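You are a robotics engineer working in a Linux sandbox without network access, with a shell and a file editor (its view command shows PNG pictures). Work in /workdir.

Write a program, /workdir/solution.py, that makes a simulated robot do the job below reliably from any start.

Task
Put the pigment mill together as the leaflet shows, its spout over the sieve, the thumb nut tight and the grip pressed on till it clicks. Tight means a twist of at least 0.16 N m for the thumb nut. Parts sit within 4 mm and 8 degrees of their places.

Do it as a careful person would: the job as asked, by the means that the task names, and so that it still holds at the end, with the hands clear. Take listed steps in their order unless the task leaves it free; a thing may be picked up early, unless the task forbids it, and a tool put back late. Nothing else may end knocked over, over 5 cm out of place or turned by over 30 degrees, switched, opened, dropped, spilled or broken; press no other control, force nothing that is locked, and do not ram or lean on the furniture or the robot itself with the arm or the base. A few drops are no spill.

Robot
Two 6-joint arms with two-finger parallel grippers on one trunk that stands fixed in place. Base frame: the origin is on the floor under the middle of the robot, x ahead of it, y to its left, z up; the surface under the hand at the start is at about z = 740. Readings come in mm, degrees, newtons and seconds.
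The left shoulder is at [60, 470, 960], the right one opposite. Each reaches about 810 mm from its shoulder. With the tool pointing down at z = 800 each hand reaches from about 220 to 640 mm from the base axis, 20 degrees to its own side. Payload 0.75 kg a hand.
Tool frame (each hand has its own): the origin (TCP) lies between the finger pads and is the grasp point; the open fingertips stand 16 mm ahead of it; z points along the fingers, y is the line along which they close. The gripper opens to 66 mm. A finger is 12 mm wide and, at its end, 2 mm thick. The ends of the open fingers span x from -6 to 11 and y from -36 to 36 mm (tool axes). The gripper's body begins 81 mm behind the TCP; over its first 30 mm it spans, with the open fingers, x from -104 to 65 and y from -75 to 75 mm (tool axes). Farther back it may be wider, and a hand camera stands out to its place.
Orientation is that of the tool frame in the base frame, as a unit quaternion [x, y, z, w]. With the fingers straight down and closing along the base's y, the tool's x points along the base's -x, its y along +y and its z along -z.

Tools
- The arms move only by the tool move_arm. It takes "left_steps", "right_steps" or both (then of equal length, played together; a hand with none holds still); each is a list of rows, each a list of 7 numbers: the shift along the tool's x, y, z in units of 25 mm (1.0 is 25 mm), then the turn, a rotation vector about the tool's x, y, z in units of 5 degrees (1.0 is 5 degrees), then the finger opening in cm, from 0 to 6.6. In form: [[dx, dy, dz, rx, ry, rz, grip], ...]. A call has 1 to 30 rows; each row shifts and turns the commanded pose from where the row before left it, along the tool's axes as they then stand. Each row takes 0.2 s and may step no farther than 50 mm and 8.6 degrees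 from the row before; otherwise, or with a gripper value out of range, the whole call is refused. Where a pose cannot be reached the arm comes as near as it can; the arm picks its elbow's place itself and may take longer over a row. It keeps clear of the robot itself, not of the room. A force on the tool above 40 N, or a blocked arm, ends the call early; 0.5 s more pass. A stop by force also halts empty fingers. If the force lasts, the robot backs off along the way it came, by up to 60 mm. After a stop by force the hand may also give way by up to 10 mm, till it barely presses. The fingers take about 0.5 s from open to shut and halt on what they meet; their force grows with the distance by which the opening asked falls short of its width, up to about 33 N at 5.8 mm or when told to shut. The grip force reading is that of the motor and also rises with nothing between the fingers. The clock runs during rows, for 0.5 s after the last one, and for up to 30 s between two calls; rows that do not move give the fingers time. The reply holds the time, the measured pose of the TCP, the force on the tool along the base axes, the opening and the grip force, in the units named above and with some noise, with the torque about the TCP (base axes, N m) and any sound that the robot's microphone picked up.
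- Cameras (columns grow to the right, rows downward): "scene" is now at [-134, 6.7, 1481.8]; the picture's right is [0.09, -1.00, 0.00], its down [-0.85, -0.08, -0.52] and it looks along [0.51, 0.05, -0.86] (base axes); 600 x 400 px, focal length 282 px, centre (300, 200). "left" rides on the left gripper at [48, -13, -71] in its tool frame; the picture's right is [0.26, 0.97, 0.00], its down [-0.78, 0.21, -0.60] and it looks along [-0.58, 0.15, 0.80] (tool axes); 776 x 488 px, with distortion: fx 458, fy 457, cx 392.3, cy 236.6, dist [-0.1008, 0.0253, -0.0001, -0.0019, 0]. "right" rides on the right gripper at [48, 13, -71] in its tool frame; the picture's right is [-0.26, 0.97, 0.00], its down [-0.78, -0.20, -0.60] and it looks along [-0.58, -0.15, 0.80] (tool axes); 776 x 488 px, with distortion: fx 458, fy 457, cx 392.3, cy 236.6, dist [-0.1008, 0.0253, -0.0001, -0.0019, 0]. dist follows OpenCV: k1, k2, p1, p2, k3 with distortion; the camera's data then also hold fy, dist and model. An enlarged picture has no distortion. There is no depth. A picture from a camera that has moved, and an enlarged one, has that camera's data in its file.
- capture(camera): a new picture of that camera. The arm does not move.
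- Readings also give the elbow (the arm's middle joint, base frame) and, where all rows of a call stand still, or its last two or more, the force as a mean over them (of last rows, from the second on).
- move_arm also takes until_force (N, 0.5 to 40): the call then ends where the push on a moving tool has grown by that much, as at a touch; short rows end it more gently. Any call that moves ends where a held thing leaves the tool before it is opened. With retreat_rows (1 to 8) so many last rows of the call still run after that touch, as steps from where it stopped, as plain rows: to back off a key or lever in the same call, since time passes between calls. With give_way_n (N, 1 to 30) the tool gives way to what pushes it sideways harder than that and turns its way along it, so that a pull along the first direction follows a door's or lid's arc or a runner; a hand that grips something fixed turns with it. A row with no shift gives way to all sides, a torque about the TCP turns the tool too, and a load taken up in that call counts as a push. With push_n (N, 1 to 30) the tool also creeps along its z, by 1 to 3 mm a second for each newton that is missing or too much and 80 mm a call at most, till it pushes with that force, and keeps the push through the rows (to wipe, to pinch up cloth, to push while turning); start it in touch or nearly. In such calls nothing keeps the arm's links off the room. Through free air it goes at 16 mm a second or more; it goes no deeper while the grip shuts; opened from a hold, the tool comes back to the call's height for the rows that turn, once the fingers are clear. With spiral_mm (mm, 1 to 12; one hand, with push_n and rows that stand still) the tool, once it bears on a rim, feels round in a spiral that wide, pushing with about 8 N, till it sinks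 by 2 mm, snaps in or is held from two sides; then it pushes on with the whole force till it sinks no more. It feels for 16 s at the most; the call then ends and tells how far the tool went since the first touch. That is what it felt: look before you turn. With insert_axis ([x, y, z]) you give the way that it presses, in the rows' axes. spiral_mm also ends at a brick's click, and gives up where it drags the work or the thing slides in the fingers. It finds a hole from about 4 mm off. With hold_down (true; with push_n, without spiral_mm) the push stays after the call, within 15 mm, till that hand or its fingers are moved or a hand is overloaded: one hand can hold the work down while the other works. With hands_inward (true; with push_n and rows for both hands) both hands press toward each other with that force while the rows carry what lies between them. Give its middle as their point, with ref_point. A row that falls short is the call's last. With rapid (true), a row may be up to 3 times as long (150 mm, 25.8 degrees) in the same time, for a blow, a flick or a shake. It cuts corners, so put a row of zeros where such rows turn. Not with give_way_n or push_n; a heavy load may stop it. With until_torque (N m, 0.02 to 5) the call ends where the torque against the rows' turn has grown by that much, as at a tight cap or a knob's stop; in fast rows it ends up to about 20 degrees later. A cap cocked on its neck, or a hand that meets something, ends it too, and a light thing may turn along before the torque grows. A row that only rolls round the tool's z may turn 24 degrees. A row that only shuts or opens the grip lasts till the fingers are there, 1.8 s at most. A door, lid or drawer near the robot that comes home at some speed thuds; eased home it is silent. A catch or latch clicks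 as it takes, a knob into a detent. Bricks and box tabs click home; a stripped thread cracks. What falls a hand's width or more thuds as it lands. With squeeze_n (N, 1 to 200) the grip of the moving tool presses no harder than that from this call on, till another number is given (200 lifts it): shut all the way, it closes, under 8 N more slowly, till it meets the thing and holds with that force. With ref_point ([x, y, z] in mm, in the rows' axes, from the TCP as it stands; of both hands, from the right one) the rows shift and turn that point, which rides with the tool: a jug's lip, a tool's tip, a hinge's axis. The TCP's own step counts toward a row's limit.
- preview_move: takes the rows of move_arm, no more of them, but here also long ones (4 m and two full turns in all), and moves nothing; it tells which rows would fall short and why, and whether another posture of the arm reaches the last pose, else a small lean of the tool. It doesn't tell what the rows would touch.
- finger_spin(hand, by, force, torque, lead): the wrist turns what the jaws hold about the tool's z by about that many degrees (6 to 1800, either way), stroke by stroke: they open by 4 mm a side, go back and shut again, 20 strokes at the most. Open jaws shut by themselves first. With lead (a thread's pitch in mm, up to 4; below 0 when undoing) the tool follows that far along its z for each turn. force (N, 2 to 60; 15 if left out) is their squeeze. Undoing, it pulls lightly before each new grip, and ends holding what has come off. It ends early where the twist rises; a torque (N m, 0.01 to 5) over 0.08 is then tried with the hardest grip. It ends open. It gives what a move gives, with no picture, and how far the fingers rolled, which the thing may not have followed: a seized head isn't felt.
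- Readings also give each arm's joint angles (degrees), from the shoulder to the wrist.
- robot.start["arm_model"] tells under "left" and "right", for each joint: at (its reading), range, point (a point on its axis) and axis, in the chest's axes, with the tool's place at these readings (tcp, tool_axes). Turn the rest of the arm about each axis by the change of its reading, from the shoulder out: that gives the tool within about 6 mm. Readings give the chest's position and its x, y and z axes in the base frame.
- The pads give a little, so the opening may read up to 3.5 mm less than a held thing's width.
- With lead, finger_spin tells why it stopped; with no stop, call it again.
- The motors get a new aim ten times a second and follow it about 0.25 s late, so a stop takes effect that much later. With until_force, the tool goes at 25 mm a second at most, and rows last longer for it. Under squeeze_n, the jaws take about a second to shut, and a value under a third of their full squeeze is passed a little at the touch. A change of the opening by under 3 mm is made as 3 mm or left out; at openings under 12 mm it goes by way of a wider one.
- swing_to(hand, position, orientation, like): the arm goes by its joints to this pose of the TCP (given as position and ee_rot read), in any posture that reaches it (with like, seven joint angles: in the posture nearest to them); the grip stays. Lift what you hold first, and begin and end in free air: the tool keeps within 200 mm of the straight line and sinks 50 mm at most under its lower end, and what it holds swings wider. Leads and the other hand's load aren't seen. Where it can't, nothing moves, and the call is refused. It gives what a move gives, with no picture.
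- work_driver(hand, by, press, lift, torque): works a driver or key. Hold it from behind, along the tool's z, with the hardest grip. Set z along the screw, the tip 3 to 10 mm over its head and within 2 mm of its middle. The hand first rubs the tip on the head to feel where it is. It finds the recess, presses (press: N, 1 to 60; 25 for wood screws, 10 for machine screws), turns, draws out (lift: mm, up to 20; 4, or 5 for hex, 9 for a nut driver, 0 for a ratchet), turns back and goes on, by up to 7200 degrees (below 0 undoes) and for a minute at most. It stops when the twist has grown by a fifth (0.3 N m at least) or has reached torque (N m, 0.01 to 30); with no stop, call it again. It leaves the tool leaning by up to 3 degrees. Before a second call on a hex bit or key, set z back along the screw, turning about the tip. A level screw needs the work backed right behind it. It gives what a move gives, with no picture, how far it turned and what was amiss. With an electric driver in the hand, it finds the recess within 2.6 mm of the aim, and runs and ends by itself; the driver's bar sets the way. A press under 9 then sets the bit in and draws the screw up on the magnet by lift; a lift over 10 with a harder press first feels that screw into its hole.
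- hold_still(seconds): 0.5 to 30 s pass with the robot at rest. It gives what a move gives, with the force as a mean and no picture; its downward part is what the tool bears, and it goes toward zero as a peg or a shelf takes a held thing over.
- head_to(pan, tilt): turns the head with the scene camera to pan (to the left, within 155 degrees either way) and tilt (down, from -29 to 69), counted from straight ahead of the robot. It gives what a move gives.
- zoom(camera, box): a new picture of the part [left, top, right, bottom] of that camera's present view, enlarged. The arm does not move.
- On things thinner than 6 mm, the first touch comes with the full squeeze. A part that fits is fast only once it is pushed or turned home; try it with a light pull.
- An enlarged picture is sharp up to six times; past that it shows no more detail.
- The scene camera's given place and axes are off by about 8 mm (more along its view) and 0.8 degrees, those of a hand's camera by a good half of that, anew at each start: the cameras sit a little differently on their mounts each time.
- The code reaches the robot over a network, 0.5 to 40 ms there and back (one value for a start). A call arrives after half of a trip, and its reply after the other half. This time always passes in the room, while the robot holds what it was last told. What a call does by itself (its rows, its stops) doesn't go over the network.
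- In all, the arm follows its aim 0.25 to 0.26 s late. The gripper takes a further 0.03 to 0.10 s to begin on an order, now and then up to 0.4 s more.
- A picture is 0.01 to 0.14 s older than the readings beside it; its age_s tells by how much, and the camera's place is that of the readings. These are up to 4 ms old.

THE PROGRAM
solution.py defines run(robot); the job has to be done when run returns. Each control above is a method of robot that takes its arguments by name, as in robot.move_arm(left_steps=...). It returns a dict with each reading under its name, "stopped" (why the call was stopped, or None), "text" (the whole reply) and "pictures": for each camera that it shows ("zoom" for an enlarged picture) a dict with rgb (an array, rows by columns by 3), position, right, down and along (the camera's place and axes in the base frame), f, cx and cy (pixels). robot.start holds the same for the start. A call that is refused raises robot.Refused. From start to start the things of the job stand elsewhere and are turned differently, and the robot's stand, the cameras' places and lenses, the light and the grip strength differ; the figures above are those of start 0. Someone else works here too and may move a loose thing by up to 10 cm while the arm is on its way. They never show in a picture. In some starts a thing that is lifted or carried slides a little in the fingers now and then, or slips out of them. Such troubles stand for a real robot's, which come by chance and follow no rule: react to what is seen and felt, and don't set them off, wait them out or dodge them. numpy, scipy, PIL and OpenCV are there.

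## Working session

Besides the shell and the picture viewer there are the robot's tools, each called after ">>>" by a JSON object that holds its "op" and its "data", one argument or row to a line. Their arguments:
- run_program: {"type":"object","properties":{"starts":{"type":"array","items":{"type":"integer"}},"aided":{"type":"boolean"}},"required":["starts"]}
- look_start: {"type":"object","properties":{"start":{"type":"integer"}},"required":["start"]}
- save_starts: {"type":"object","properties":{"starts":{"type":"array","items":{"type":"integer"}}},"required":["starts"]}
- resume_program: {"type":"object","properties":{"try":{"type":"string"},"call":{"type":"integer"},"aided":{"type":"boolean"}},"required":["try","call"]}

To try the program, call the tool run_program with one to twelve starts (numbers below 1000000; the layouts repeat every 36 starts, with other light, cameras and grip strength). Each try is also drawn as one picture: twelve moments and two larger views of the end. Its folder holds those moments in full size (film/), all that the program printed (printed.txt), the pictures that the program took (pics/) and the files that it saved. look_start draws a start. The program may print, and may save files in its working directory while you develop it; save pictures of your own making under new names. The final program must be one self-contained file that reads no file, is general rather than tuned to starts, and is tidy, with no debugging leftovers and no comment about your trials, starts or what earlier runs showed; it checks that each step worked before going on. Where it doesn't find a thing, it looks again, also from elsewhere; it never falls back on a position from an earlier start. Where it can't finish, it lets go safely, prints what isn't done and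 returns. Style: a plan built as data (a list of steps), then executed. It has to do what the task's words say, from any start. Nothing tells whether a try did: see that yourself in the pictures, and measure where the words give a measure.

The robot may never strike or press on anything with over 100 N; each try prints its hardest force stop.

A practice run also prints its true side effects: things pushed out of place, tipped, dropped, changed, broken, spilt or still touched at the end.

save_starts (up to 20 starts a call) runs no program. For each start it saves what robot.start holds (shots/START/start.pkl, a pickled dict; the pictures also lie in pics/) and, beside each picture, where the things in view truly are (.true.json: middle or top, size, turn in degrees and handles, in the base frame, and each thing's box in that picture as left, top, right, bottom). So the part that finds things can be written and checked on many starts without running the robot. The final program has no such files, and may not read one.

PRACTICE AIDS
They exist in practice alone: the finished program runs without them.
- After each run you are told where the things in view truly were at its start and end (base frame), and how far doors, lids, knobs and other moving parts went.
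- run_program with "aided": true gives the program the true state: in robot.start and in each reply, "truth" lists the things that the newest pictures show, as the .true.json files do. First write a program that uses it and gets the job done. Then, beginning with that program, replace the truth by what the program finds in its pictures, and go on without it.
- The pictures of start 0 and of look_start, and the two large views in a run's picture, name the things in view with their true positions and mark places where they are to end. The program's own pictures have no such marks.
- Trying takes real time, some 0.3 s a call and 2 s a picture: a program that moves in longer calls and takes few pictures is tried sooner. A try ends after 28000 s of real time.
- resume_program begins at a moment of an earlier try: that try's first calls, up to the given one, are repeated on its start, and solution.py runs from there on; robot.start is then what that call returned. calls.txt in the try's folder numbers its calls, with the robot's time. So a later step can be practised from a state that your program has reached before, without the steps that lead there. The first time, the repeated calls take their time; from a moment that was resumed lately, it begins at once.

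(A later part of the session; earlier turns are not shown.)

```bash
cd /workdir && cat src/g_job.py
```

```text
# ----------------------------------------------------------------------------
# The work
# ----------------------------------------------------------------------------

FIRST_STROKE = 40.0
TWIST, LESSER_TWIST = 0.27, 0.2  # N m; the lesser is for fingers that slip round the nut
SLIDES = (0, 6, 12, 18, -6, 24)
NUDGES = 4 * np.vstack([np.eye(3), -np.eye(3)])
GRIP_PUSHES = (6, 9, 12, 15)
TURNING = {"runner stone": 2.5, "crank": 1.3}  # by how many degrees each may be left askew


class Fitter:
    def __init__(self, robot):
        self.link = Link(robot)
        self.bench = Bench(self.link)
        self.lookout = Lookout(self.bench)
        self.arms, self.parts = self.link.arms, self.bench.parts
        self.handy, self.tried, self.clicks_before = None, [], 0

    # Getting ready

    def survey(self):
        for arm in self.arms:
            arm.take_stock()
            self.bench.park(arm)
        self.lookout.find_stand()
        self.lookout.find_leaflet()
        self.lookout.find_parts()

    def find_camera(self, arm):
        """Finds where the hand's camera sits from the fingers' outlines."""
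        pairs = []
        for opening in (WIDE_OPEN, 40, 16):
            arm.grip(opening, rest=3)
            view = arm.look()
            fingers = [Frame(finger.T, arm.tool, finger.shape) for finger in arm.fingers]
            if not pairs:
                outlines = [outline(view, finger, fingers)[1:] for finger in fingers]
                _, offset = best_shifts(slide(view, *map(np.concatenate, zip(*outlines)), 60, 4), 4, 1)[0]
                middle = view.pixels(arm.tool.T[:3, 3])
                arm.camera.T[:3, 3] += (view.ray(middle) - view.ray(middle + offset)) @ arm.tool.T[:3, :3] * 90
            pairs += [(view, finger) for finger in fingers]
        fit(pairs, {arm.camera: (4, 0.3)}, reaches=(30, 20, 12, 8))
        scores = fit(pairs, {arm.camera: (2, 0.2)}, reaches=(4, 2, 2))
        log(arm.name, 'camera', arm.camera.T[:3, 3], np.array(scores)[:, 0])  #DEV
        arm.grip(WIDE_OPEN)
        return np.median([score for score, _ in scores]) > 0.6

    def sight_stand(self, arm):
        """Calibrates an arm by one more picture of the stand."""
        bench, view, things = self.bench, arm.look(), self.bench.solids()
        bodies, expected, results = [bench.stand, bench.brackets], arm.tool.T, []
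        for _, middle, offset in matches(view, bench.stand, things, 40 if len(arm.sightings) > 1 else 110, count=3):
            arm.tool.T = expected
            swing_camera(view, arm.tool, middle, offset)
            fit([(view, body) for body in bodies], {arm.tool: (10, 3)}, things, (16, 12, 8, 6))
            scores = fit([(view, body) for body in bodies], {arm.tool: (5, 1.5)}, things, (4, 3, 2))
            results.append((np.average([s for s, _ in scores], weights=[n + 1 for _, n in scores]), arm.tool.T))
        score, arm.tool.T = max(results, key=lambda result: result[0], default=(0, expected))
        dev_draw('calib', view, bodies, things, (score, gap(expected, arm.tool.T)))  #DEV
        if score > 0.45:
            arm.calibrate(arm.tool.T, apply(bench.stand.world, (25, 0, 50)))
        arm.tool.T = arm.tool_at(arm.q)

    def calibrate(self, side):
        arm = self.arms[side == "right"]
        bench, target = self.bench, apply(self.bench.stand.world, (25, 0, 50))
        postures, _ = bench.viewpoints(arm, target, (240, 300, 370), (-30, -15, 0, 15, 30), 40, bench.other(arm).bodies())
        postures = postures[np.abs(postures[:, 5]) < 100]
        visited, camera_found = [], False
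        while len(arm.sightings) < 6:
            if len(visited) >= min(12, len(postures)):
                raise Trouble(f"the {arm.name} hand does not see the stand")
            if visited:
                novelty = norm((postures[:, None] - visited) * (3, 2, 1.5, 1, 1, 0.5), axis=2).min(1)
            else:
                novelty = -norm(postures[:, 3:] - (0, 70, 0), axis=1)
            visited.append(postures[novelty.argmax()])
            bench.travel(arm, visited[-1], margin=35.0)
            camera_found = camera_found or self.find_camera(arm)
            if camera_found:
                self.sight_stand(arm)
        bench.park(arm)

    def set_ready(self):
        """Moves each part that lies badly to a free place on the board."""
        self.lookout.find_parts()
        for part in self.parts.values():
            if part.moves_left and part.found and self.bench.badly_placed(part):
                part.moves_left -= 1
                self.locate(part)
                self.set_aside(part)
                part.moves_left = 0

    # Taking a part

    def locate(self, part):
        """Looks over the loose parts with the head, and for this one with the hands if the head does not see it."""
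        bench = self.bench
        bench.park_both()
        self.lookout.find_parts(part)
        places = apply(bench.board.world, at_height(list(itertools.product((-270, -50, 160, 370), (-190, 110))), 0))
        for place in sorted(places, key=lambda place: norm(place - part.centre)):
            if part.found:
                return
            options = [(strain(q) + 6 * sight[2], arm, q) for arm in self.arms
                       for q, sight in zip(*bench.viewpoints(arm, place, (300, 360), range(-30, 31, 15), 30))]
            if options:
                _, arm, q = min(options, key=lambda option: option[0])
                bench.park(bench.other(arm))
                arm.opening = WIDE_OPEN
                bench.travel(arm, q, margin=30.0)
                Search(bench, arm.look()).find(part, wanted=True, least=0.62)
        if not part.found:
            raise Trouble(f"the {part.name} is nowhere to be seen")

    def best_fit(self, view, part, starts, reaches):
        """The best (score, count of edge samples, pose) for a loose part, fitted from each of these poses."""
        things, results = self.bench.solids(), [(0.0, 0, part.T)]
        for part.T in starts:
            fit([(view, part)], {part: (4, 4, 4 if part.on_mill else 1.5, 4, 4, 4)}, things, reaches)
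            results.append((*fit([(view, part)], {part: (2, 2, 1, 2, 2, 2)}, things, (4, 3, 2))[0], part.T))
        best = max(results, key=lambda result: result[0])
        part.T = best[2]
        return best

    def tell_way_up(self, view, part, believed):
        """Decides which way round a part lies, keeping to the belief unless the other way explains clearly more edges.

        Returns how well it matches."""
        steps = np.vstack([NUDGES, np.outer((0, -2, 2), UP), np.outer((-10, 10), part.T[:3, 2] * (1, 1, 0))])
        fits = [self.best_fit(view, part, [pose(step) @ T for step in steps], (8, 6))
                for T in (part.T, part.T @ pose(part.middle) @ rx(180) @ pose(-part.middle))]
        most = max(count for _, count, _ in fits) + 1
        liked = 0.05 * believed[:3, 2] + 0.015 * UP
        log('way up', part.name, np.array([((score - 0.3) * count / most, score, T[:3, 2] @ believed[:3, 2]) for score, count, T in fits]).ravel())  #DEV
        score, _, part.T = max(fits, key=lambda f: (f[0] - 0.3) * f[1] / most + f[2][:3, 2] @ liked)
        return score

    def spot(self, arm, part, reach):
        """Looks for a loose part within reach mm of where it is thought to lie. Returns how well it matches."""
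        view, things = arm.look(), self.bench.solids()
        dev_spot(self, arm, part, view, reach)  #DEV
        expected, centre = part.T, part.centre
        pixel, results = view.pixels(centre), []

        def best_with(starts, reaches):
            results.append(self.best_fit(view, part, starts, reaches))
            best, _, part.T = max(results, key=lambda result: result[0])
            return best

        found = matches(view, part, things, reach * view.f[0] / norm(centre - view.frame.world[:3, 3]), count=3)
        score = best_with([pose(level_point(view, pixel + offset, centre[2]) - centre) @ expected for *_, offset in found], (16, 10, 6))
        if score < 0.5:
            score = best_with([Search(self.bench, view).match_near(part, centre, reach)[1]], (6,))
        if 0.35 < score < 0.7:
            score = best_with([pose(part.T[:3, 3] + step, expected[:3, :3]) for step in NUDGES], (12, 8, 6))
        if part.two_faced and score > 0.3 and (score < 0.75 or part.fallen or lean(part.T) > 45):
            score = self.tell_way_up(view, part, expected)
        dev_draw('spot ' + part.name, view, [part], things, (score, gap(expected, part.T)))  #DEV
        log('  ', dev_truth(self, part))  #DEV
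        if score < 0.48:
            part.T, part.found = expected, False
            part.missed_at.append(centre)
            raise Trouble(f"the {part.name} is not where it was")
        return score

    def see_in_hand(self, arm, view=None):
        """Finds how the held part sits between the fingers, where it may have slid. Returns how well it matches."""
        part, view, things = arm.held, view or arm.look(), self.bench.solids()
        expected, results, R = part.T, [(0.0, 0.0, part.T)], arm.tool.T[:3, :3]
        in_view = max(len(outline(view, part, things)[0]), 1)
        pads = np.array([(x, side * arm.width / 2, z) for x in (-3, 7) for side in (-1, 1) for z in (0, 8, 16)])
        for slid in SLIDES:
            if max(result[0] for result in results) > 0.6:
                break
            part.T = start = pose(-slid * R[2] * (1, 0, 1)) @ expected
            pixel, distance = view.pixels(part.centre), norm(part.centre - view.frame.world[:3, 3])
            for offset in [(0, 0)] + [offset for *_, offset in matches(view, part, things, 50, count=2)]:
                part.T = pose((view.ray(pixel + offset) - view.ray(pixel)) @ R * distance) @ start
                fit([(view, part)], {part: (3, 1, 3, 4, 7, 4)}, things, (20, 14, 9, 6))
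                score, count = fit([(view, part)], {part: (1.5, 2.5)}, things, (4, 3, 2))[0]
                if part.shape.clearance(apply(inv(part.T), pads)).min() < 2:
                    results.append((score * min(0.1 + count / in_view, 1) - 0.005 * norm(gap(expected, part.T)[:3]), score, part.T))
        _, score, T = max(results, key=lambda result: result[0])
        part.T = T if score > 0.35 else expected
        dev_draw('hand ' + part.name, view, [part], things, (score, gap(expected, T)))  #DEV
        return score

    def pick(self, part, move):
        """Takes a part as planned and lifts it. Returns False, without touching it, if it lies otherwise than planned for."""
        arm, tool, grasp, opening, *_ = move
        log(' grasp', arm.name, 'z', tool[:3, 2], '->', (move.target @ grasp)[:3, 2], 'q', arm.joints_for(tool), arm.joints_for(move.target @ grasp), 'skew', norm(gap(tool, part.world @ grasp)[3:]).round())  #DEV
        bench, planned, approach = self.bench, part.world, inv(part.world) @ tool

        def as_planned(reach):
            score = self.spot(arm, part, reach)
            moved = gap(planned @ pose(part.hold), part.world @ pose(part.hold))
            same = norm(moved[:3]) < 12 and norm(moved[3:]) < 20
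            if not same and score < 0.62:
                raise Trouble(f"it is not clear how the {part.name} lies")
            return same

        bench.park(bench.other(arm))
        arm.opening = opening
        bench.reach(arm, tool @ shift(z=-BACK_OFF))
        if not as_planned(25):
            log('OTHERWISE')  #DEV
            return False
        arm.line(part.world @ approach @ shift(z=-22), step=12)
        if not as_planned(8):
            log('OTHERWISE')  #DEV
            self.withdraw(arm)
            return False
        self.tried = [(part, grasp)]
        self.seize(arm, part, part.world @ approach, grasp)
        self.lift(arm)
        if self.see_in_hand(arm) < 0.35:
            raise Trouble(f"the {part.name} is not seen in the hand")
        if norm(apply(part.T, grasp[:3, 3])) > 8:
            raise Trouble(f"the {part.name} has slid in the fingers")
        return True

    def seize(self, arm, part, tool, grasp):
        """Goes straight to the tool's pose and shuts the fingers on the part."""
        arm.settle(tool, within=1.2, tries=2, step=6)
        arm.grip(0, rest=3)
        log('width', arm.width)  #DEV
        if not max(part.width - 5, 0.5) < arm.width < part.width + 4:
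            raise Trouble(f"the fingers missed the {part.name}")
        part.taken_from = None if part.on_mill else part.world
        arm.held, part.parent, part.T = part, arm.tool, inv(grasp)

    def lift(self, arm):
        """Lifts the held part clear. One that sticks on the mill is let go."""
        part, start, rise = arm.held, arm.tool.T, self.bench.rise(arm.held)
        if not self.bench.over_seat(part):
            return arm.line(lifted(start, rise), step=7, rest=2)
        for height in np.linspace(0, rise, int(rise / 20) + 2)[1:]:
            arm.line(lifted(start, height), step=4, rest=2, learn=False)
            if arm.tool.T[2, 3] < start[2, 3] + height - 11:
                arm.take_stock()
                self.release(arm)
                raise Trouble(f"the {part.name} sticks on the mill")

    def release(self, arm):
        part = arm.held
        self.bench.set_loose(part)
        arm.held, part.on_mill = None, self.bench.over_seat(part)
        arm.grip(part.opening, rest=2)

    def withdraw(self, arm):
        arm.line(backed_off(arm, arm.tool.T), step=10, rest=2)

    # Putting a part in its place

    def watch(self, arm, target, tools):
        """Brings the other hand to where its camera sees the target from the side."""
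        watcher = self.bench.other(arm)
        working = [body for tool in tools for body in arm.bodies(arm.joints_for(tool))]
        postures, sights = self.bench.viewpoints(watcher, target, (210, 260, 330, 420), (20, 30, 40, 50), 30, working)
        if not len(postures):
            raise Trouble("no place to watch from")
        eyes = (watcher.tool_at(postures) @ watcher.camera.T)[:, :3, 3]
        own = unit(np.cross(target - (tools[0] @ arm.camera.T)[:3, 3], UP))
        marks = target + np.vstack([at_height(polygon(14, 6), z) for z in (-12, 6)])
        screens = arm.bodies(arm.joints_for(tools[0])) + [self.bench.stand]
        hidden = np.array([1 - visible_from(eye, marks, screens).mean() for eye in eyes])
        costs = strain(postures) + 4 * hidden + 3 * (1 - np.abs(sights @ own)) + norm(eyes - target, axis=1) / 150
        log('watch', costs.min().round(2), 'hidden', hidden[costs.argmin()].round(2), 'sight', sights[costs.argmin()], 'dist', norm(eyes - target, axis=1)[costs.argmin()].round())  #DEV
        watcher.opening = WIDE_OPEN
        self.bench.travel(watcher, postures[costs.argmin()], margin=25.0)

    def measure(self, arm, part, rough=False):
        """Takes a picture with each camera to find where the part is. Returns how well it matches."""
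        target = part.world[:3, 3] - 20 * UP
        views = [arm.look(), self.bench.other(arm).close_up(target, 85), self.lookout.close_up(target)]
< truncated lines 279-384 >
...ep=7)

    def thread_on(self, arm, floor=0.0):
        """Lowers the held part onto its seat, or to this height above it."""
        part = arm.held
        for radius in (1.5, 2, 2.5, 2.5):
            self.align(arm, part.entry + 5, 1.2)
            height = self.lower(arm, floor, radius)
            self.measure(arm, part, rough=True)
            log('height', height, self.bench.offset(part))  #DEV
            if self.bench.offset(part)[0] < 3:
                return
            arm.line(lifted(arm.tool.T, part.entry + 5 - height), step=4, rest=2, learn=False)
        raise Trouble(f"the {part.name} does not go on")

    def square_up(self, arm):
        """Turns the held part about the spindle till it is square with the stand."""
        part = arm.held
        for _ in range(3):
            log('square', self.bench.askew(part))  #DEV
            if abs(self.bench.askew(part)) < 0.8:
                return
            arm.line(part.world @ rz(-self.bench.askew(part)) @ inv(part.T), step=2, learn=False)
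            self.measure(arm, part)

    def set_aside(self, part):
        """Puts a part in a free place on the board, if a hand can take it. Returns whether one could."""
        for _ in range(3):
            move = self.bench.next_move(part, aside=True)
            if move is None:
                break
            if self.pick(part, move):
                self.put_down(move.arm, move.target)
                return True
        return False

    def make_room(self, part):
        """Helps with a part that no hand can take: moves another out of its way, or pushes it into the open."""
        bench = self.bench
        if not any(self.set_aside(other) for other in bench.hindrances(part)):
            arm, tool, push = bench.best_shove(part)
            log('shove', arm.name, tool[:3, 3], tool[:3, 2], push)  #DEV
            bench.park(bench.other(arm))
            arm.opening = 0
            bench.reach(arm, lifted(tool, LIFT))
            arm.settle(tool, within=1.5, tries=2, step=6)
            arm.line(pose(push) @ tool, step=5, learn=False)
            arm.line(lifted(pose(push - 4 * unit(push)) @ tool, LIFT), step=7, rest=2)
            part.T = pose(push - 9 * unit(push)) @ part.T
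        self.locate(part)

    def bring(self, part, turn=0.0):
        """Takes a part, by way of the board if need be, and holds it over its seat. Returns the arm that holds it."""
        for _ in range(8):
            move = self.bench.next_move(part, turn)
            if move is None:
                self.make_room(part)
            elif self.pick(part, move):
                if move.last:
                    self.hover(move.arm, move.target, turn)
                    return move.arm
                self.put_down(move.arm, move.target)
        raise Trouble(f"the {part.name} could not be brought into a good grip")

    def leave(self, arm):
        """Lets go of the held part and checks that it sits in its place."""
        part = arm.held
        self.release(arm)
        self.withdraw(arm)
        part.T = lifted(part.T, max(-self.bench.height(part), 0))
        part.found = self.measure(arm, part, rough=True) > 0.35
        log('SEATED', part.name, gap(part.nearest(self.bench.stand.world @ part.seat), part.world), dev_truth(self, part))  #DEV
        if not self.sits(part):
            raise Trouble(f"the {part.name} does not sit in its place")

    def check_way_up(self, arm, part):
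        """Looks once more at a part that fits its seat either way up."""
        measured = part.T
        self.tell_way_up(arm.look(), part, measured)
        if lean(part.T) > 90:
            raise Trouble(f"the {part.name} is upside down")
        part.T = measured

    def leave_square(self, arm):
        """Leaves a part that can turn on the spindle square with the stand, taking it again if it turns as it is let go."""
        part = arm.held
        for tries_left in (2, 1, 0):
            self.square_up(arm)
            grasp = inv(part.T)
            self.leave(arm)
            if abs(self.bench.askew(part)) < TURNING[part.name] or not tries_left:
                return
            self.seize(arm, part, part.world @ grasp, grasp)

    def sits(self, part):
        distance, angle = self.bench.offset(part)
        return part.found and distance < 3 and angle < 4.5

    def place(self, name):
        part = self.parts[name]
        self.locate(part)
        if not self.sits(part) or (name in TURNING and abs(self.bench.askew(part)) > 1.5 * TURNING[name]):
            arm = self.bring(part)
            self.thread_on(arm)
            if name in TURNING:
                self.leave_square(arm)
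            else:
                self.leave(arm)
            if name == "cup":
                self.check_way_up(arm, part)
        self.bench.set_seated(part)

    # The thumb nut

    def arc(self, part, tool, angle, step):
        """The tool poses, at most step degrees apart, of a turn about the part's seat."""
        seat = self.bench.seat(part)
        return np.array([seat @ rz(a) @ inv(seat) @ tool for a in np.linspace(0, angle, int(abs(angle) / step) + 2)])

    def start_thread(self, part):
        """Sets the nut on the spindle's tip and gives it a first turn."""
        arm = self.bring(part, turn=-FIRST_STROKE)
        for attempt in range(5):
            self.align(arm, part.entry + 5, 1.0)
            pressed = lifted(part.nearest(self.bench.seat(part)), THREAD_START - 3.5)
            arm.line(pressed @ inv(part.T), step=4, rest=0, learn=False)
            self.stir(arm, pressed, 1.5 + 0.3 * attempt, 0)
            self.measure(arm, part, rough=True)
            miss = gap(part.nearest(lifted(self.bench.seat(part), THREAD_START)), part.world)
            log('thread', miss, dev_truth(self, part))  #DEV
            if norm(miss[:2]) < 1.6 and miss[2] < 0.8 and norm(miss[3:]) < 4:
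                break
            arm.line(lifted(arm.tool.T, 7), step=4, rest=2, learn=False)
        else:
            raise Trouble(f"the {part.name} does not find the thread")
        tools = self.arc(part, lifted(part.world, -2) @ inv(part.T), -FIRST_STROKE, 5)
        arm.follow(arm.joints_for(tools[1:]), learn=False)
        self.release(arm)
        self.withdraw(arm)
        part.found = self.measure(arm, part, rough=True) > 0.35
        if not self.on_thread(part):
            raise Trouble(f"the {part.name} has not caught the thread")
        self.handy = arm

    def on_thread(self, part):
        return part.found and self.bench.over_seat(part) and self.bench.height(part) < THREAD_START + 1.2 and lean(part.world) < 5

    def screw_on(self, name):
        part = self.parts[name]
        if not self.on_thread(part):
            self.locate(part)
        if not self.on_thread(part):
            self.start_thread(part)
        self.screw_tight(part)

    def screw_tight(self, part):
        """Turns the nut down stroke by stroke till the twist stops the hand twice in a row."""
        bench = self.bench
        arm, grasp, angle = bench.best_stroke(part, self.handy)
        log('strokes', arm.name, angle, grasp[:3, 2])  #DEV
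        height, stops, unseen = bench.height(part), 0, np.inf

        def first_pose():
            return lifted(bench.seat(part), height) @ grasp

        bench.park(bench.other(arm))
        arm.opening = part.opening
        bench.reach(arm, backed_off(arm, first_pose()))
        self.watch(arm, part.centre, [*self.arc(part, first_pose(), -angle, 20), arm.tool.T])
        part.found = self.measure(arm, part, rough=True) > 0.35
        if not self.on_thread(part):
            raise Trouble(f"the {part.name} is not seen on the spindle")
        arm.line(first_pose(), step=6)
        travel = PITCH * angle / 360
        strokes = int(1.3 * THREAD_START / travel) + 4
        for limit in [TWIST] * strokes + [LESSER_TWIST] * (strokes // 3):
            if unseen > 400 or height < travel + 0.6:
                arm.take_stock()
                part.T = part.nearest(lifted(bench.seat(part), height))
                part.found = self.measure(arm, part) > 0.35
                if not part.found:
                    raise Trouble(f"the {part.name} is not seen on the spindle")
                height, unseen = bench.height(part), 0
                log('nut at', height, dev_truth(self, part))  #DEV
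                if stops >= 2 and height < 0.4 * stops:
                    self.withdraw(arm)
                    return bench.set_seated(part)
                if stops >= 4:
                    raise Trouble(f"the {part.name} binds before it is down")
                arm.settle(first_pose(), within=1.5, tries=1)
            tools = self.arc(part, first_pose(), -angle, 3 if height < travel + 0.4 else 7.9)
            arm.grip(0)
            if abs(arm.width - part.width) > 3.5:
                raise Trouble(f"the fingers missed the {part.name}")
            stopped = arm.follow(arm.joints_for(tools[1:]), learn=False, until_torque=limit)["stopped"]
            log(' stroke', DEV['last'][arm.name + '_ft_torque'], gap(tools[-1], arm.tool.T))  #DEV
            arm.grip(part.opening)
            turned = min(np.linspace(0, angle, len(tools))[np.argmin([norm(gap(T, arm.tool.T)[3:]) for T in tools])], angle)
            if stopped:
                arm.take_stock()
            stops, unseen = (stops + 1, np.inf) if stopped else (0, unseen + angle)
            height = max(height - PITCH * turned / 360, 0)
            arm.follow(arm.joints_for(self.arc(part, first_pose(), -turned, 7.9)[-2::-1]))
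        raise Trouble(f"the {part.name} does not get tight")

    # The grip

    def clicked(self):
        return self.link.clicks > self.clicks_before

    def press(self, arm, forces):
        """Presses straight down, harder and harder, till the click is heard or the fingers slide."""
        start, q = arm.tool.T, arm.q
        for arm.push in forces:
            arm.follow([q], rest=2, learn=False)
            log('push', arm.push, DEV['last'][arm.name + '_force'], gap(start, arm.tool.T), self.clicked())  #DEV
            if self.clicked() or norm(gap(start, arm.tool.T)[:3]) > 4.5:
                break
        for arm.push in np.linspace(arm.push, 0, 4)[1:]:
            arm.follow([q], learn=False)

    def press_top(self, part):
        """Presses on the part's top with shut fingers, which bear more than their grip does."""
        bench = self.bench
        arm, touch = bench.best_press(part)
        bench.park(bench.other(arm))
        arm.opening = 0
        bench.reach(arm, lifted(part.world, LIFT) @ touch)
        self.watch(arm, part.centre, [lifted(part.world, rise) @ touch for rise in (0, LIFT)])
        part.found = self.measure(arm, part, rough=True) > 0.35
        if not self.sits(part):
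            raise Trouble(f"the {part.name} is not on its pin")
        arm.settle(lifted(part.world, 5) @ touch, within=1.0, step=5)
        arm.line(lifted(part.world, -2) @ touch, step=3, learn=False)
        self.press(arm, range(8, 37, 4))
        arm.line(lifted(part.world, LIFT) @ touch, step=6, rest=2)

    def press_on(self, name):
        part = self.parts[name]
        if not part.seated:
            self.locate(part)
        if not self.sits(part):
            self.bench.set_loose(part)
            arm = self.bring(part)
            self.clicks_before = self.link.clicks
            self.thread_on(arm, floor=1.5)
            self.press(arm, GRIP_PUSHES)
            self.leave(arm)
        self.bench.set_seated(part)
        if not self.clicked():
            self.press_top(part)
        if not self.clicked():
            raise Trouble(f"the {part.name} has not clicked")

    # Ending a step, well or badly

    def stand_clear(self):
        self.bench.park_both()

    def free_hands(self):
        """Takes both hands away from the work; a part that is still held is put down on the board."""
        bench = self.bench
        while self.tried:
            Part.discourage(*self.tried.pop())
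        for arm in sorted(self.arms, key=lambda arm: arm.held is not None):
            arm.take_stock()
            part = arm.held
            if part is not None and arm.width > 0.2 * part.width:
                self.see_in_hand(arm)
                self.lift(arm)
                self.put_down(arm, bench.resting_place(arm))
            else:
                if part is not None:
                    self.release(arm)
                    part.found, part.fallen = False, True
                elif arm.opening == 0:
                    arm.grip(min(arm.width + 20, WIDE_OPEN), rest=2)
                if clearance(*arm.feelers(arm.q, arm.width), bench.obstacles(), cap=15.0)[0] < 15:
                    self.withdraw(arm)
            bench.park(arm)


def attempt(action, *arguments):
    """Runs an action; returns what went wrong, if anything."""
    try:
        action(*arguments)
    except (Trouble, ArithmeticError, LookupError, ValueError, RuntimeError, cv2.error) as trouble:
        log('TROUBLE', action.__name__, arguments, trouble, '' if isinstance(trouble, Trouble) else traceback.format_exc())  #DEV
        return str(trouble) or type(trouble).__name__
    return None


PLAN = [
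    ("find the stand and the parts", Fitter.survey),
    ("calibrate the left arm", Fitter.calibrate, "left"),
    ("calibrate the right arm", Fitter.calibrate, "right"),
    ("move parts that lie badly", Fitter.set_ready),
    ("put the cup into the ring", Fitter.place, "cup"),
    ("put the sieve on the cup", Fitter.place, "sieve"),
    ("put the pan on the post, its spout over the sieve", Fitter.place, "pan"),
    ("put the bed stone on the post", Fitter.place, "bed stone"),
    ("put the runner stone on the bed stone", Fitter.place, "runner stone"),
    ("put the crank on the runner stone", Fitter.place, "crank"),
    ("put the collar on the crank", Fitter.place, "collar"),
    ("screw the thumb nut tight", Fitter.screw_on, "thumb nut"),
    ("press the grip on till it clicks", Fitter.press_on, "grip"),
    ("take the hands away", Fitter.stand_clear),
]
TRIES = 9


def carry_out(fitter, words, action, *arguments):
    """Does one step of the plan, freeing the hands and beginning anew when it goes wrong. Returns whether it is done."""
    for _ in range(TRIES):
        trouble = attempt(action, fitter, *arguments)
        if trouble is None:
            return True
        print(f"Could not {words}: {trouble}.")
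        if all(attempt(fitter.free_hands) for _ in range(3)):
            break
        checkpoint(fitter, f'trouble{DEV["calls"]}')  #DEV
    return False


def execute(fitter, plan):
    for number, step in enumerate(plan):
        if not carry_out(fitter, *step):
            print("Not done: " + "; ".join(words for words, *_ in plan[number:]) + ".")
            return
        checkpoint(fitter, f'{len(PLAN) - len(plan) + number + 1}')  #DEV
    print("The mill is put together.")


def run(robot):
    execute(Fitter(robot), PLAN)
```

```bash
cd /workdir && cat dev/hooks.py && cat src/f_find.py
```

```text
# ---------------- DEV HOOKS ----------------
import pickle, time, os, traceback, sys
np.set_printoptions(precision=2, suppress=True, linewidth=250)
DEV = dict(n=0, calls=0, t=0, truth={}, log=None, t0=time.time(), draw=True)
def log(*a):
    if DEV['log'] is None: DEV['log'] = open('log.txt', 'w')
    print(f"[{DEV['calls']} {DEV['t']:.0f}s {time.time()-DEV['t0']:.0f}]", *a, file=DEV['log'], flush=True)
def dev_reply(control, arguments, reply):
    DEV['calls'] += 1; DEV['t'] = reply.get('t', DEV['t']); DEV['last'] = reply
    for t in reply.get('truth', []): DEV['truth'][t['name']] = t
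    extra = [l for l in reply['text'].split('\n') if not l.startswith(('t:', 'left', 'right', 'chest', 'head'))]
    if control not in ('capture', 'zoom') and (extra or reply['stopped']): log('REPLY', control, reply['stopped'], extra)
def dev_save(tag, data):
    DEV['n'] += 1; pickle.dump(data, open(f"{DEV['n']:03d}_{tag}.pkl", 'wb'))
def dev_draw(tag, view, bodies, things, info=''):
    DEV['n'] += 1
    if info != '': log(f"#{DEV['n']}", tag, *[np.round(x, 2) for x in info])
    if not DEV['draw']: return
    k = 2 if view.size[0] < 1000 else 1
    im = cv2.resize(np.ascontiguousarray(view.rgb), None, fx=k, fy=k, interpolation=cv2.INTER_CUBIC)
    for i, b in enumerate(bodies):
        for p in outline(view, b, things, spacing=6, most=700)[1]:
            cv2.circle(im, tuple(np.round(((p + .5) * k - .5) * 8).astype(int).tolist()), 10, (0, 255, 0) if i == 0 else (0, 255, 255), -1, cv2.LINE_AA, 3)
    os.makedirs('v', exist_ok=True); cv2.imwrite(f"v/{DEV['n']:03d}_{tag.replace(' ', '_')}.jpg", im[..., ::-1], [1, 88])
TRUE = {'cup': 'china cup', 'sieve': 'brass sieve', 'pan': 'copper pan', 'bed stone': 'grey bed stone', 'runner stone': 'red runner stone', 'crank': 'crank arm', 'collar': 'brass collar', 'thumb nut': 'thumb nut', 'grip': 'wooden grip'}
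def true_pose(part, t, az=0):
    c = part.shape.corners; mid = (c.min(0) + c.max(0)) / 2
    return pose(t['centre']) @ (rz(az) @ ry(t['tilt']) @ rz(-az) if t['tilt'] else np.eye(4)) @ rz(t['yaw']) @ pose(-mid)
def dev_view(png, frame, f, c, dist, size):
    if png is None:
        v = View.__new__(View); v.__dict__.update(frame=frame, f=f, centre=c, dist=dist, size=size, maps={}); return v
    return View(dict(rgb=cv2.imdecode(png, 1), f=f[0], fy=f[1], cx=c[0] + .5, cy=c[1] + .5, dist=dist), frame)
class P(pickle.Pickler):
    keep = ()
    def persistent_id(s, o):
        if o is DEV['robot']: return 'robot'
    def reducer_override(s, o):
        if type(o) is View: return dev_view, (cv2.imencode('.png', o.rgb)[1] if any(o is v for v in s.keep) else None, o.frame, o.f, o.centre, o.dist, o.size)
        if type(o) is Part: return Part.__new__, (Part,), {k: v for k, v in o.__dict__.items() if k not in ('grasps', 'kinds', 'grasp_costs', 'shape')}
        return NotImplemented
def dev_dump(path, data, views=()):
    import types
    m = types.ModuleType('<run_path>'); m.__dict__.update(globals()); sys.modules['<run_path>'] = m
    p = P(open(path, 'wb')); p.keep = views; p.dump(data)
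def dev_case(f, arm, part, views, rough):
    if not DEV['draw']: return
    os.makedirs('c', exist_ok=True); dev_dump(f"c/{DEV['calls']:04d}_{part.name.replace(' ', '_')}.pkl", (f, arm, part, views, rough, DEV['truth']), views)
def dev_spot(f, arm, part, view, reach):
    if not DEV['draw']: return
    os.makedirs('s', exist_ok=True); dev_dump(f"s/{DEV['calls']:04d}_{part.name.replace(' ', '_')}.pkl", (f, arm, part, view, reach, DEV['truth']), [view])
def freshen(f):
    fresh = mill_parts()
    for n, p in f.parts.items():
        for k, v in fresh[n].__dict__.items():
            if k not in ('T', 'parent', 'found', 'seated', 'on_mill', 'fallen', 'missed_at', 'taken_from') or k not in p.__dict__: p.__dict__[k] = v
    b = f.bench; b.stand.shape = stand_shape(); f.__dict__.setdefault('tried', [])
    if not hasattr(b, 'leaflet'):
        b.leaflet = Frame(shift(50, 160, -12), b.board, leaflet_shape()); b.fixtures[-1:] = [b.leaflet, Frame(np.eye(4), b.board, keep_out_shape())]
    return f
class U(pickle.Unpickler):
    def persistent_load(s, pid): return DEV['robot']
    def find_class(s, m, n): return globals()[n] if m == '<run_path>' else super().find_class(m, n)
def checkpoint(f, tag):
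    dev_dump(f"ck_{tag.replace(' ', '_')}.pkl", (f, DEV['calls'], DEV['truth'])); log('CHECKPOINT', tag, DEV['calls'])
def restore(path):
    f, DEV['calls'], DEV['truth'] = U(open(path, 'rb')).load()
    for a in f.arms: a.read(DEV['robot'].start)
    return freshen(f)
def lag(a): return backward(a.side, a.aim) - a.q
def main(robot, body):
    DEV['robot'] = robot
    for t in robot.start.get('truth', []): DEV['truth'][t['name']] = t
    try: body(robot)
    except Exception: log(traceback.format_exc()); print(traceback.format_exc()[-200:])
    pickle.dump(DEV.get('lag', []), open('lag.pkl', 'wb'))
def run(robot): main(robot, body)
def dev_truth(f, part):
    T = DEV['truth']; t = T.get(TRUE[part.name])
    if t is None or 'mill stand' not in T: return ''
    s = T['mill stand']; S = pose(s['centre']) @ rz(s['yaw']) @ shift(-40, 0, -83)
    c = part.shape.corners; mine = inv(f.bench.stand.world) @ part.world
    return f"true {apply(inv(S), t['centre'])} yaw {wrap(t['yaw'] - s['yaw'], part.symmetry or 360):.0f} tilt {t['tilt']} | mine {apply(mine, (c.min(0) + c.max(0)) / 2)} yaw {wrap(heading(mine[:3, 0]), part.symmetry or 360):.1f} tilt {lean(mine):.1f}"
# ----------------------------------------------------------------------------
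# Finding the stand and the parts
# ----------------------------------------------------------------------------


SURROUNDS = 135.0


class Search:
    """Looks for loose parts in one view: for patches that stand out from the wood, then for the parts' edges there."""

    CELL = 2.5

    def __init__(self, bench, view):
        self.bench, self.view, self.eye = bench, view, view.frame.world[:3, 3]
        lines = (np.arange(low - SURROUNDS, high + SURROUNDS, self.CELL) for low, high in zip(BOARD.min(0), BOARD.max(0)))
        grid = np.insert(np.stack(np.meshgrid(*lines), -1), 2, 8, -1)
        self.points = apply(bench.board.world, grid)
        pixels = view.pixels(self.points)
        self.tones, self.seen = view.sample(view.tones, pixels), view.inside(pixels)
        beyond = (np.abs(grid[..., :2] - BOARD.mean(0)) - np.ptp(BOARD, axis=0) / 2).max(-1)
        grain = median_filter(self.tones[:, ::4], size=(1, 31, 1)).repeat(4, 1)[:, :grid.shape[1]]
        oddness = (((self.tones - grain) / (0.2, 0.04, 0.06)) ** 2).sum(-1)
        self.oddness = oddness / (1 + oddness)
        near = self.seen & (beyond < 40)
        bare = (self.tones - (ground(grid) < 0)[..., None] * TABLE_TONE)[near][::7]
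        bare = bare[visible_from(self.eye, self.points[near][::7], self.screens())]
        self.board_tone = np.median(bare, axis=0) if len(bare) else np.median(view.tones[::9, ::9], axis=(0, 1)) - TABLE_TONE

    def screens(self, part=None):
        return [thing for thing in self.bench.solids() + [self.bench.deck, self.bench.brackets] if thing not in (part, self.bench.board)]

    def likeness(self, tones, part):
        """How much more like the part than like the board or the table these tones are, from 0 to 1."""
        def like(tone, spread):
            return np.exp(-0.5 * (((tones - self.board_tone - tone) / spread) ** 2).sum(-1))

        own = like(TONES[part.name], (0.55 if part.name in SHINE else 0.38, 0.045, 0.07) + np.abs(TONES[part.name]) * (0, 0.12, 0.15))
        return own / (own + 2 * like(0, (0.5, 0.028, 0.04)) + 2 * like(TABLE_TONE, (0.5, 0.03, 0.06)) + 0.1)

    def blobs(self, part, count):
        """The points at which a patch of the part's size stands out most, the more so if it has its colour."""
        like = self.likeness(self.tones, part) * (0.5 + self.oddness) + self.oddness * (0.7 if part.name in SHINE else 0.1)
        like = np.float32(like * self.seen)
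        some = np.nonzero(like > 0.05)
        like[some] *= visible_from(self.eye, self.points[some], self.screens(part))
        size = int((max(part.girth, part.height / 2) + 4) / self.CELL)
        disc = cv2.getStructuringElement(cv2.MORPH_ELLIPSE, (2 * size + 1,) * 2)
        contrast = cv2.filter2D(cv2.GaussianBlur(like, (0, 0), 1.5), -1, disc / disc.sum()) - 0.8 * cv2.GaussianBlur(like, (0, 0), 1.8 * size)
        peaks = contrast >= cv2.dilate(contrast, disc)
        peaks &= contrast > 0.025
        return self.points[peaks][np.argsort(-contrast[peaks])[:count]]

    def postures(self, part, point, step):
        """The ways in which a part may lie at a point, each with a handicap for being unusual."""
        rolls = part.name == "grip"
        upright = [(rz(yaw), 0.05 * rolls) for yaw in range(0, max(part.symmetry, 1), step)]
        flipped = [(R @ rx(180), 0.05 if part.fallen else 0.15) for R, _ in upright if not part.reversible]
        if part.on_mill:
            tipped = [(turn(15 * hinge) @ R, 0.03) for R, _ in upright[::3] for hinge in at_height(polygon(1, 6), 0)]
            return [(R, 0.0) for R, _ in upright] + tipped + [(R, 0.1) for R, _ in flipped if part.two_faced]
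        lying = [(rz(yaw) @ rx(90), 0.04 * (not rolls)) for yaw in range(0, 360, 18)]
        postures = upright + lying + flipped
        steepest = np.degrees(np.arcsin(min(BOARD_THICKNESS / part.girth, 0.7)))
        board = self.bench.board.world
        for axis, side in itertools.product((0, 1), (-1, 1)):
            if abs(side * apply(inv(board), point)[axis] - (side * BOARD[:, axis]).max()) < max(part.radius, part.height) + 15:
                hinge = np.cross(UP, board[:3, axis] * side) * steepest
                postures += [(turn(hinge * share) @ R, 0.01) for R, _ in (lying if rolls else upright) for share in (0.5, 0.85)]
        return postures

    def leanings(self, part):
        """The ways in which a part may lean on something else."""
        sides, tilts = (6, (20, 45)) if part.symmetry == 360 else (10, (15, 32, 50, 68))
        turned = [rz(yaw) @ rx(flip) for yaw in range(0, max(part.symmetry, 1), 30) for flip in (0, 180)[:1 + part.two_faced]]
        return [(turn(tilt * hinge) @ R, 0.03 + 0.05 * (R[2, 2] < 0)) for R in turned for tilt in tilts for hinge in at_height(polygon(1, sides), 0)]

    def let_rest(self, part):
        """Moves a part along the line of sight till it lies on the ground, or over its seat if it is on the mill."""
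        ray = part.centre - self.eye
        if part.on_mill:
            off = (self.bench.seat(part)[:3, 3] - part.centre)[:2]
            part.T = pose(ray * (off @ ray[:2]) / (ray[:2] @ ray[:2] + 0.01 * ray @ ray)) @ part.T
            return
        moves = np.outer(np.arange(-50, 50, 0.7), ray / ray[2])
        points = apply(inv(self.bench.board.world), apply(part.T, part.shape.skin) + moves[:, None])
        part.T = pose(moves[((points[..., 2] - ground(points)).min(1) > -0.7).argmax()]) @ part.T

    def shown(self, part, points):
        """The tones at those of the points that are in view."""
        pixels = self.view.pixels(points)
        keep = self.view.inside(pixels) & visible_from(self.eye, points, self.screens(part))
        return self.view.sample(self.view.tones, pixels[:, None])[keep, 0]

    def share_in_view(self, part):
        return len(self.shown(part, apply(part.world, part.shape.skin))) / len(part.shape.skin)

    def sunk(self, part, skin):
        """Whether the part would have to lie inside something else to be there."""
        if part.on_mill:
            return self.bench.height(part) < -4
        return clearance(skin[None], np.zeros(len(skin)), [self.bench.leaflet, self.bench.stand])[0] < -6

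    def refine(self, part):
        """Refines a part's pose; returns how well its edges and its colour match."""
        view, things = self.view, self.screens(part) + [self.bench.board]
        coarse = view.f[0] / norm(part.centre - self.eye) * np.array([4, 2.5, 1.5])
        fit([(view, part)], {part: (3, 3, 3, 5, 5, 5)}, things, coarse.round(), most=200)
        self.let_rest(part)
        edges = fit([(view, part)], {part: (2, 2, 0.5, 2, 2, 2)}, things, (3, 2), most=200)[0][0]
        skin = apply(part.T, part.shape.skin)
        middle, rim = skin.mean(0), skin[ConvexHull(view.pixels(skin), qhull_options="QJ").vertices]
        inner, outer = self.shown(part, middle + 0.8 * (skin - middle)), self.shown(part, middle + 1.35 * (rim - middle))
        if len(inner) < 0.25 * len(skin) or not len(outer) or self.sunk(part, skin):
            return 0.0
        colour = self.likeness(inner, part).mean() - max(self.likeness(outer, part).mean() - 0.3, 0)
        DEV['judge'] = np.array([edges, colour, len(inner) / len(skin)])  #DEV
        return edges * min(0.4 + SHINE.get(part.name, 0) + 1.2 * colour, 1) * min(0.7 + 0.5 * len(inner) / len(skin), 1)

    def match_near(self, part, point, reach, postures=None):
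        """The best (score, pose) for a part whose middle is within reach mm of a point."""
        view, things, trials, results = self.view, self.screens(part), [], [(0.0, part.T)]
        pixel, pixels = view.pixels(point), reach * view.f[0] / norm(point - self.eye)
        for R, handicap in postures or self.postures(part, point, 15):
            part.T = pose(point) @ R @ pose(-part.middle)
            for score, _, offset in matches(view, part, things, pixels, step=4 if reach > 5 else 2):
                trials.append((score - handicap, handicap, pose(level_point(view, pixel + offset, point[2]) - point) @ part.T))
        for _, handicap, T in sorted(trials, key=lambda trial: -trial[0])[:5]:
            part.T = T
            self.let_rest(part)
            score = self.refine(part) - handicap
            results.append((score * 0.8 ** sum(norm(part.centre - place) < 15 for place in part.missed_at), part.T))
            DEV.setdefault('res', []).append((results[-1][0], DEV.get('judge'), part.T))  #DEV
        return max(results, key=lambda result: result[0])

    def find(self, part, wanted, least=0.5):
        """Looks for a part all over the view. One that is wanted now may have dropped onto the mill or onto something else."""
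        known, results = part.T, [(0.0, part.T, False)]
        part.on_mill = wanted
        for height in sorted({0, part.entry, part.clear}) if wanted else ():
            results.append((*self.match_near(part, apply(self.bench.seat(part), part.middle + height * UP), 14), True))
        part.on_mill = False
        points = self.blobs(part, 8)
        crowded = clearance(points[:, None], np.array([max(part.radius, part.height / 2)]), self.bench.clutter(part)) < 15
        for point, postures in [(point, None) for point in points] + [(point, self.leanings(part)) for point in points[crowded][:3 * wanted]]:
            if max(result[0] for result in results) < 0.7:
                results.append((*self.match_near(part, point, 6 + 0.7 * part.radius, postures), False))
        score, T, part.on_mill = max(results, key=lambda result: result[0])
        if score > 0.4:
            point = apply(T, part.middle)
            postures = self.postures(part, point, 5) + [(turn(8 * hinge) @ pose(R=T[:3, :3]), 0.03) for hinge in at_height(polygon(1, 6), 0)]
            score, T = max((score, T), self.match_near(part, point, 4, postures), key=lambda result: result[0])
        part.found = score > least
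        part.T = T if part.found else known
        DEV['score'] = score  #DEV
        log('find', part.name, round(score, 2), part.centre, lean(part.T).round(), 'mill' * part.on_mill)  #DEV

    def confirm(self, part):
        """Whether a part still lies about where it was, or is hidden there."""
        known = part.T
        if self.share_in_view(part) < 0.6:
            return True
        score, moved = self.refine(part), gap(known @ pose(part.middle), part.T @ pose(part.middle))
        log('confirm', part.name, round(score, 2), moved) if score < 0.6 or norm(moved[:3]) > 4 else None  #DEV
        if score < 0.55 or (norm(moved[:3]) < 4 and norm(moved[3:]) < 15):
            part.T = known
        return score >= 0.55


class Lookout:
    """Uses the head's camera to find the stand and the loose parts."""

    TILE = np.array([99, 66])

    def __init__(self, bench):
        self.bench, self.link, self.eye, self.wide = bench, bench.link, None, None

    def turn_head(self, pan, tilt):
        self.link.call("head_to", pan=float(pan), tilt=float(tilt))
        picture = self.link.picture("scene")
        self.eye = Frame(camera_pose(picture))
        self.wide = View(picture, self.eye)

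    def enlarged(self, points):
        """A view of these points, pieced together from enlarged pictures."""
        pixels = self.wide.pixels(points)
        counts = np.minimum(np.ceil(np.ptp(pixels, axis=0) / self.TILE), self.wide.size // self.TILE).astype(int)
        corner = np.clip(np.round((pixels.min(0) + pixels.max(0) - counts * self.TILE) / 2), 0, self.wide.size - counts * self.TILE)
        tiles = [[self.link.picture("scene", np.r_[corner + self.TILE * (i, j), corner + self.TILE * (i + 1, j + 1)])
                  for i in range(counts[0])] for j in range(counts[1])]
        picture = {**tiles[0][0], "rgb": np.vstack([np.hstack([tile["rgb"] for tile in row]) for row in tiles])}
        return View(picture, self.eye)

    def close_up(self, target):
        return self.enlarged(target + np.array([(-1, -1, 0), (1, 1, 0)]))

    def work_area(self):
        edge = BOARD + np.sign(BOARD) * SURROUNDS
        return apply(self.bench.board.world, np.vstack([at_height(edge, -BOARD_THICKNESS), at_height(edge, 30), (0, 0, 200)]))

    def guess_stand(self, view, yaws):
        """The likeliest poses of the board with the stand on it."""
        board, stand = self.bench.board, self.bench.stand
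        height, guesses = TABLE_HEIGHT + BOARD_THICKNESS, []
        for x, y, yaw in itertools.product((400, 500, 600, 700), range(-300, 301, 100), yaws):
            board.T = stand.T = shift(x, y, height) @ rz(yaw)
            origin = view.pixels(stand.T[:3, 3])
            reach = norm(view.pixels(stand.T[:3, 3] + (0, 65, 0)) - origin)
            scores = sum(share * slide(view, *outline(view, body, (), 3, 120)[1:], reach, 2)
                         for body, share in ((stand, 0.4), (self.bench.brackets, 0.4), (board, 0.2)))
            score, offset = best_shifts(scores, 2, 1)[0]
            guesses.append((score, pose(level_point(view, origin + offset, height)) @ rz(yaw)))
        return [T for _, T in sorted(guesses, key=lambda guess: -guess[0])[:3]]

    def fit_stand(self, view, reaches, depths=(0,)):
        """Corrects the head camera's pose by the stand and the board; returns how well they match."""
        bench, start, results = self.bench, self.eye.T, []
        bodies = [bench.stand, bench.brackets, bench.board]
        for depth in depths:
            self.eye.T = pose(depth * unit(bench.stand.T[:3, 3] - start[:3, 3])) @ start
            scores = fit([(view, body) for body in bodies], {self.eye: (15, 2.5)}, bodies, reaches, most=250)
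            results.append((np.mean([score for score, _ in scores]), self.eye.T))
        score, self.eye.T = max(results, key=lambda result: result[0])
        log('fit_stand', np.array([r[0] for r in results]))  #DEV
        return score

    def find_stand(self):
        bench = self.bench
        for pan, tilt, spread in ((0, 50, 10), (0, 44, 40), (15, 50, 40), (-15, 50, 40)):
            self.turn_head(pan, tilt)
            told = self.eye.T
            corners = self.wide.pixels(box(300, 750, -550, 550, 750, 850))
            view = View(self.link.picture("scene", np.clip(np.r_[corners.min(0), corners.max(0)], 0, np.tile(self.wide.size, 2))), self.eye)
            for T in self.guess_stand(view, -90 + np.arange(-spread, spread + 1, 5)):
                bench.board.T, bench.stand.T, self.eye.T = T, T, told
                self.fit_stand(view, (8, 6, 4, 3, 2), depths=range(-45, 46, 15))
                close = self.enlarged(self.work_area())
                score = self.fit_stand(close, (10, 8, 6, 4, 2, 2), depths=(-8, 0, 8))
                dev_draw('stand', close, [bench.stand, bench.brackets, bench.board], (), (score,))  #DEV
                if score > 0.55:
                    self.anchor(told)
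                    bench.fixtures += [bench.board, bench.brackets, bench.stand, bench.leaflet, Frame(np.eye(4), bench.board, keep_out_shape())]
                    return
        raise Trouble("the stand was not found")

    def anchor(self, told):
        """Moves the camera and the stand together, level, to agree with the line that the camera is said to look along."""
        step = gap(self.eye.T, told)
        step[:3] -= 0.9 * told[:3, 2] * step[2] / told[2, 2]
        move = nudge(self.eye.T, step * (1, 1, 0, 0, 0, 0.5)) @ inv(self.eye.T)
        for frame in (self.eye, self.bench.board, self.bench.stand):
            frame.T = move @ frame.T
        log('stand', self.bench.stand.T[:3, 3], heading(self.bench.stand.T[:3, 0]), 'eye', gap(told, self.eye.T))  #DEV

    def find_leaflet(self):
        """Finds where the leaflet stands. If it is not seen, the whole strip behind the board is left to it."""
        view, board, results = self.wide, self.bench.board, []
        leaflet = Frame(np.eye(4), board, leaflet_shape())
        for x, yaw in itertools.product((-50, 50, 150), range(-15, 16, 5)):
            leaflet.T = shift(x, 160, -BOARD_THICKNESS) @ rz(yaw)
            foot = view.pixels(leaflet.world[:3, 3])
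            for *_, offset in matches(view, leaflet, (), 20, step=2):
                leaflet.T[:3, 3] = apply(inv(board.world), level_point(view, foot + offset, TABLE_HEIGHT))
                results.append((fit([(view, leaflet)], {leaflet: (20, 20, 0.01, 0.01, 0.01, 4)}, (), (4, 3, 2))[0][0], leaflet.T))
        score, T = max(results, key=lambda result: result[0], default=(0, None))
        log('leaflet', np.sort([r[0] for r in results])[::-1][:21:3], T[:3, 3], heading(T[:3, 0]))  #DEV
        if score > 0.7:
            self.bench.leaflet.T, self.bench.leaflet.shape = T, leaflet.shape

    def find_parts(self, wanted=None):
        """Looks again for each loose part that is not where it was. The wanted one may have dropped onto the mill."""
        search = Search(self.bench, self.enlarged(self.work_area()))
        for body, others in ((self.bench.board, [self.bench.brackets]), (self.bench.stand, [])):
            before = body.T  #DEV
            fit([(search.view, thing) for thing in [body] + others], {body: (1.5, 1.5, 0.01, 0.01, 0.01, 0.5)}, search.screens(), (6, 4, 2, 2))
            log('slid', gap(before, body.T)) if norm(gap(before, body.T)) > 0.3 else None  #DEV
        loose = sorted((part for part in self.bench.parts.values() if not part.seated), key=lambda part: -part.radius)
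        for part in loose:
            part.found = part.found and search.confirm(part)
        for part in loose:
            if not part.found:
                search.find(part, part is wanted)
        dev_draw('parts', search.view, [part for part in loose if part.found], ())  #DEV
```

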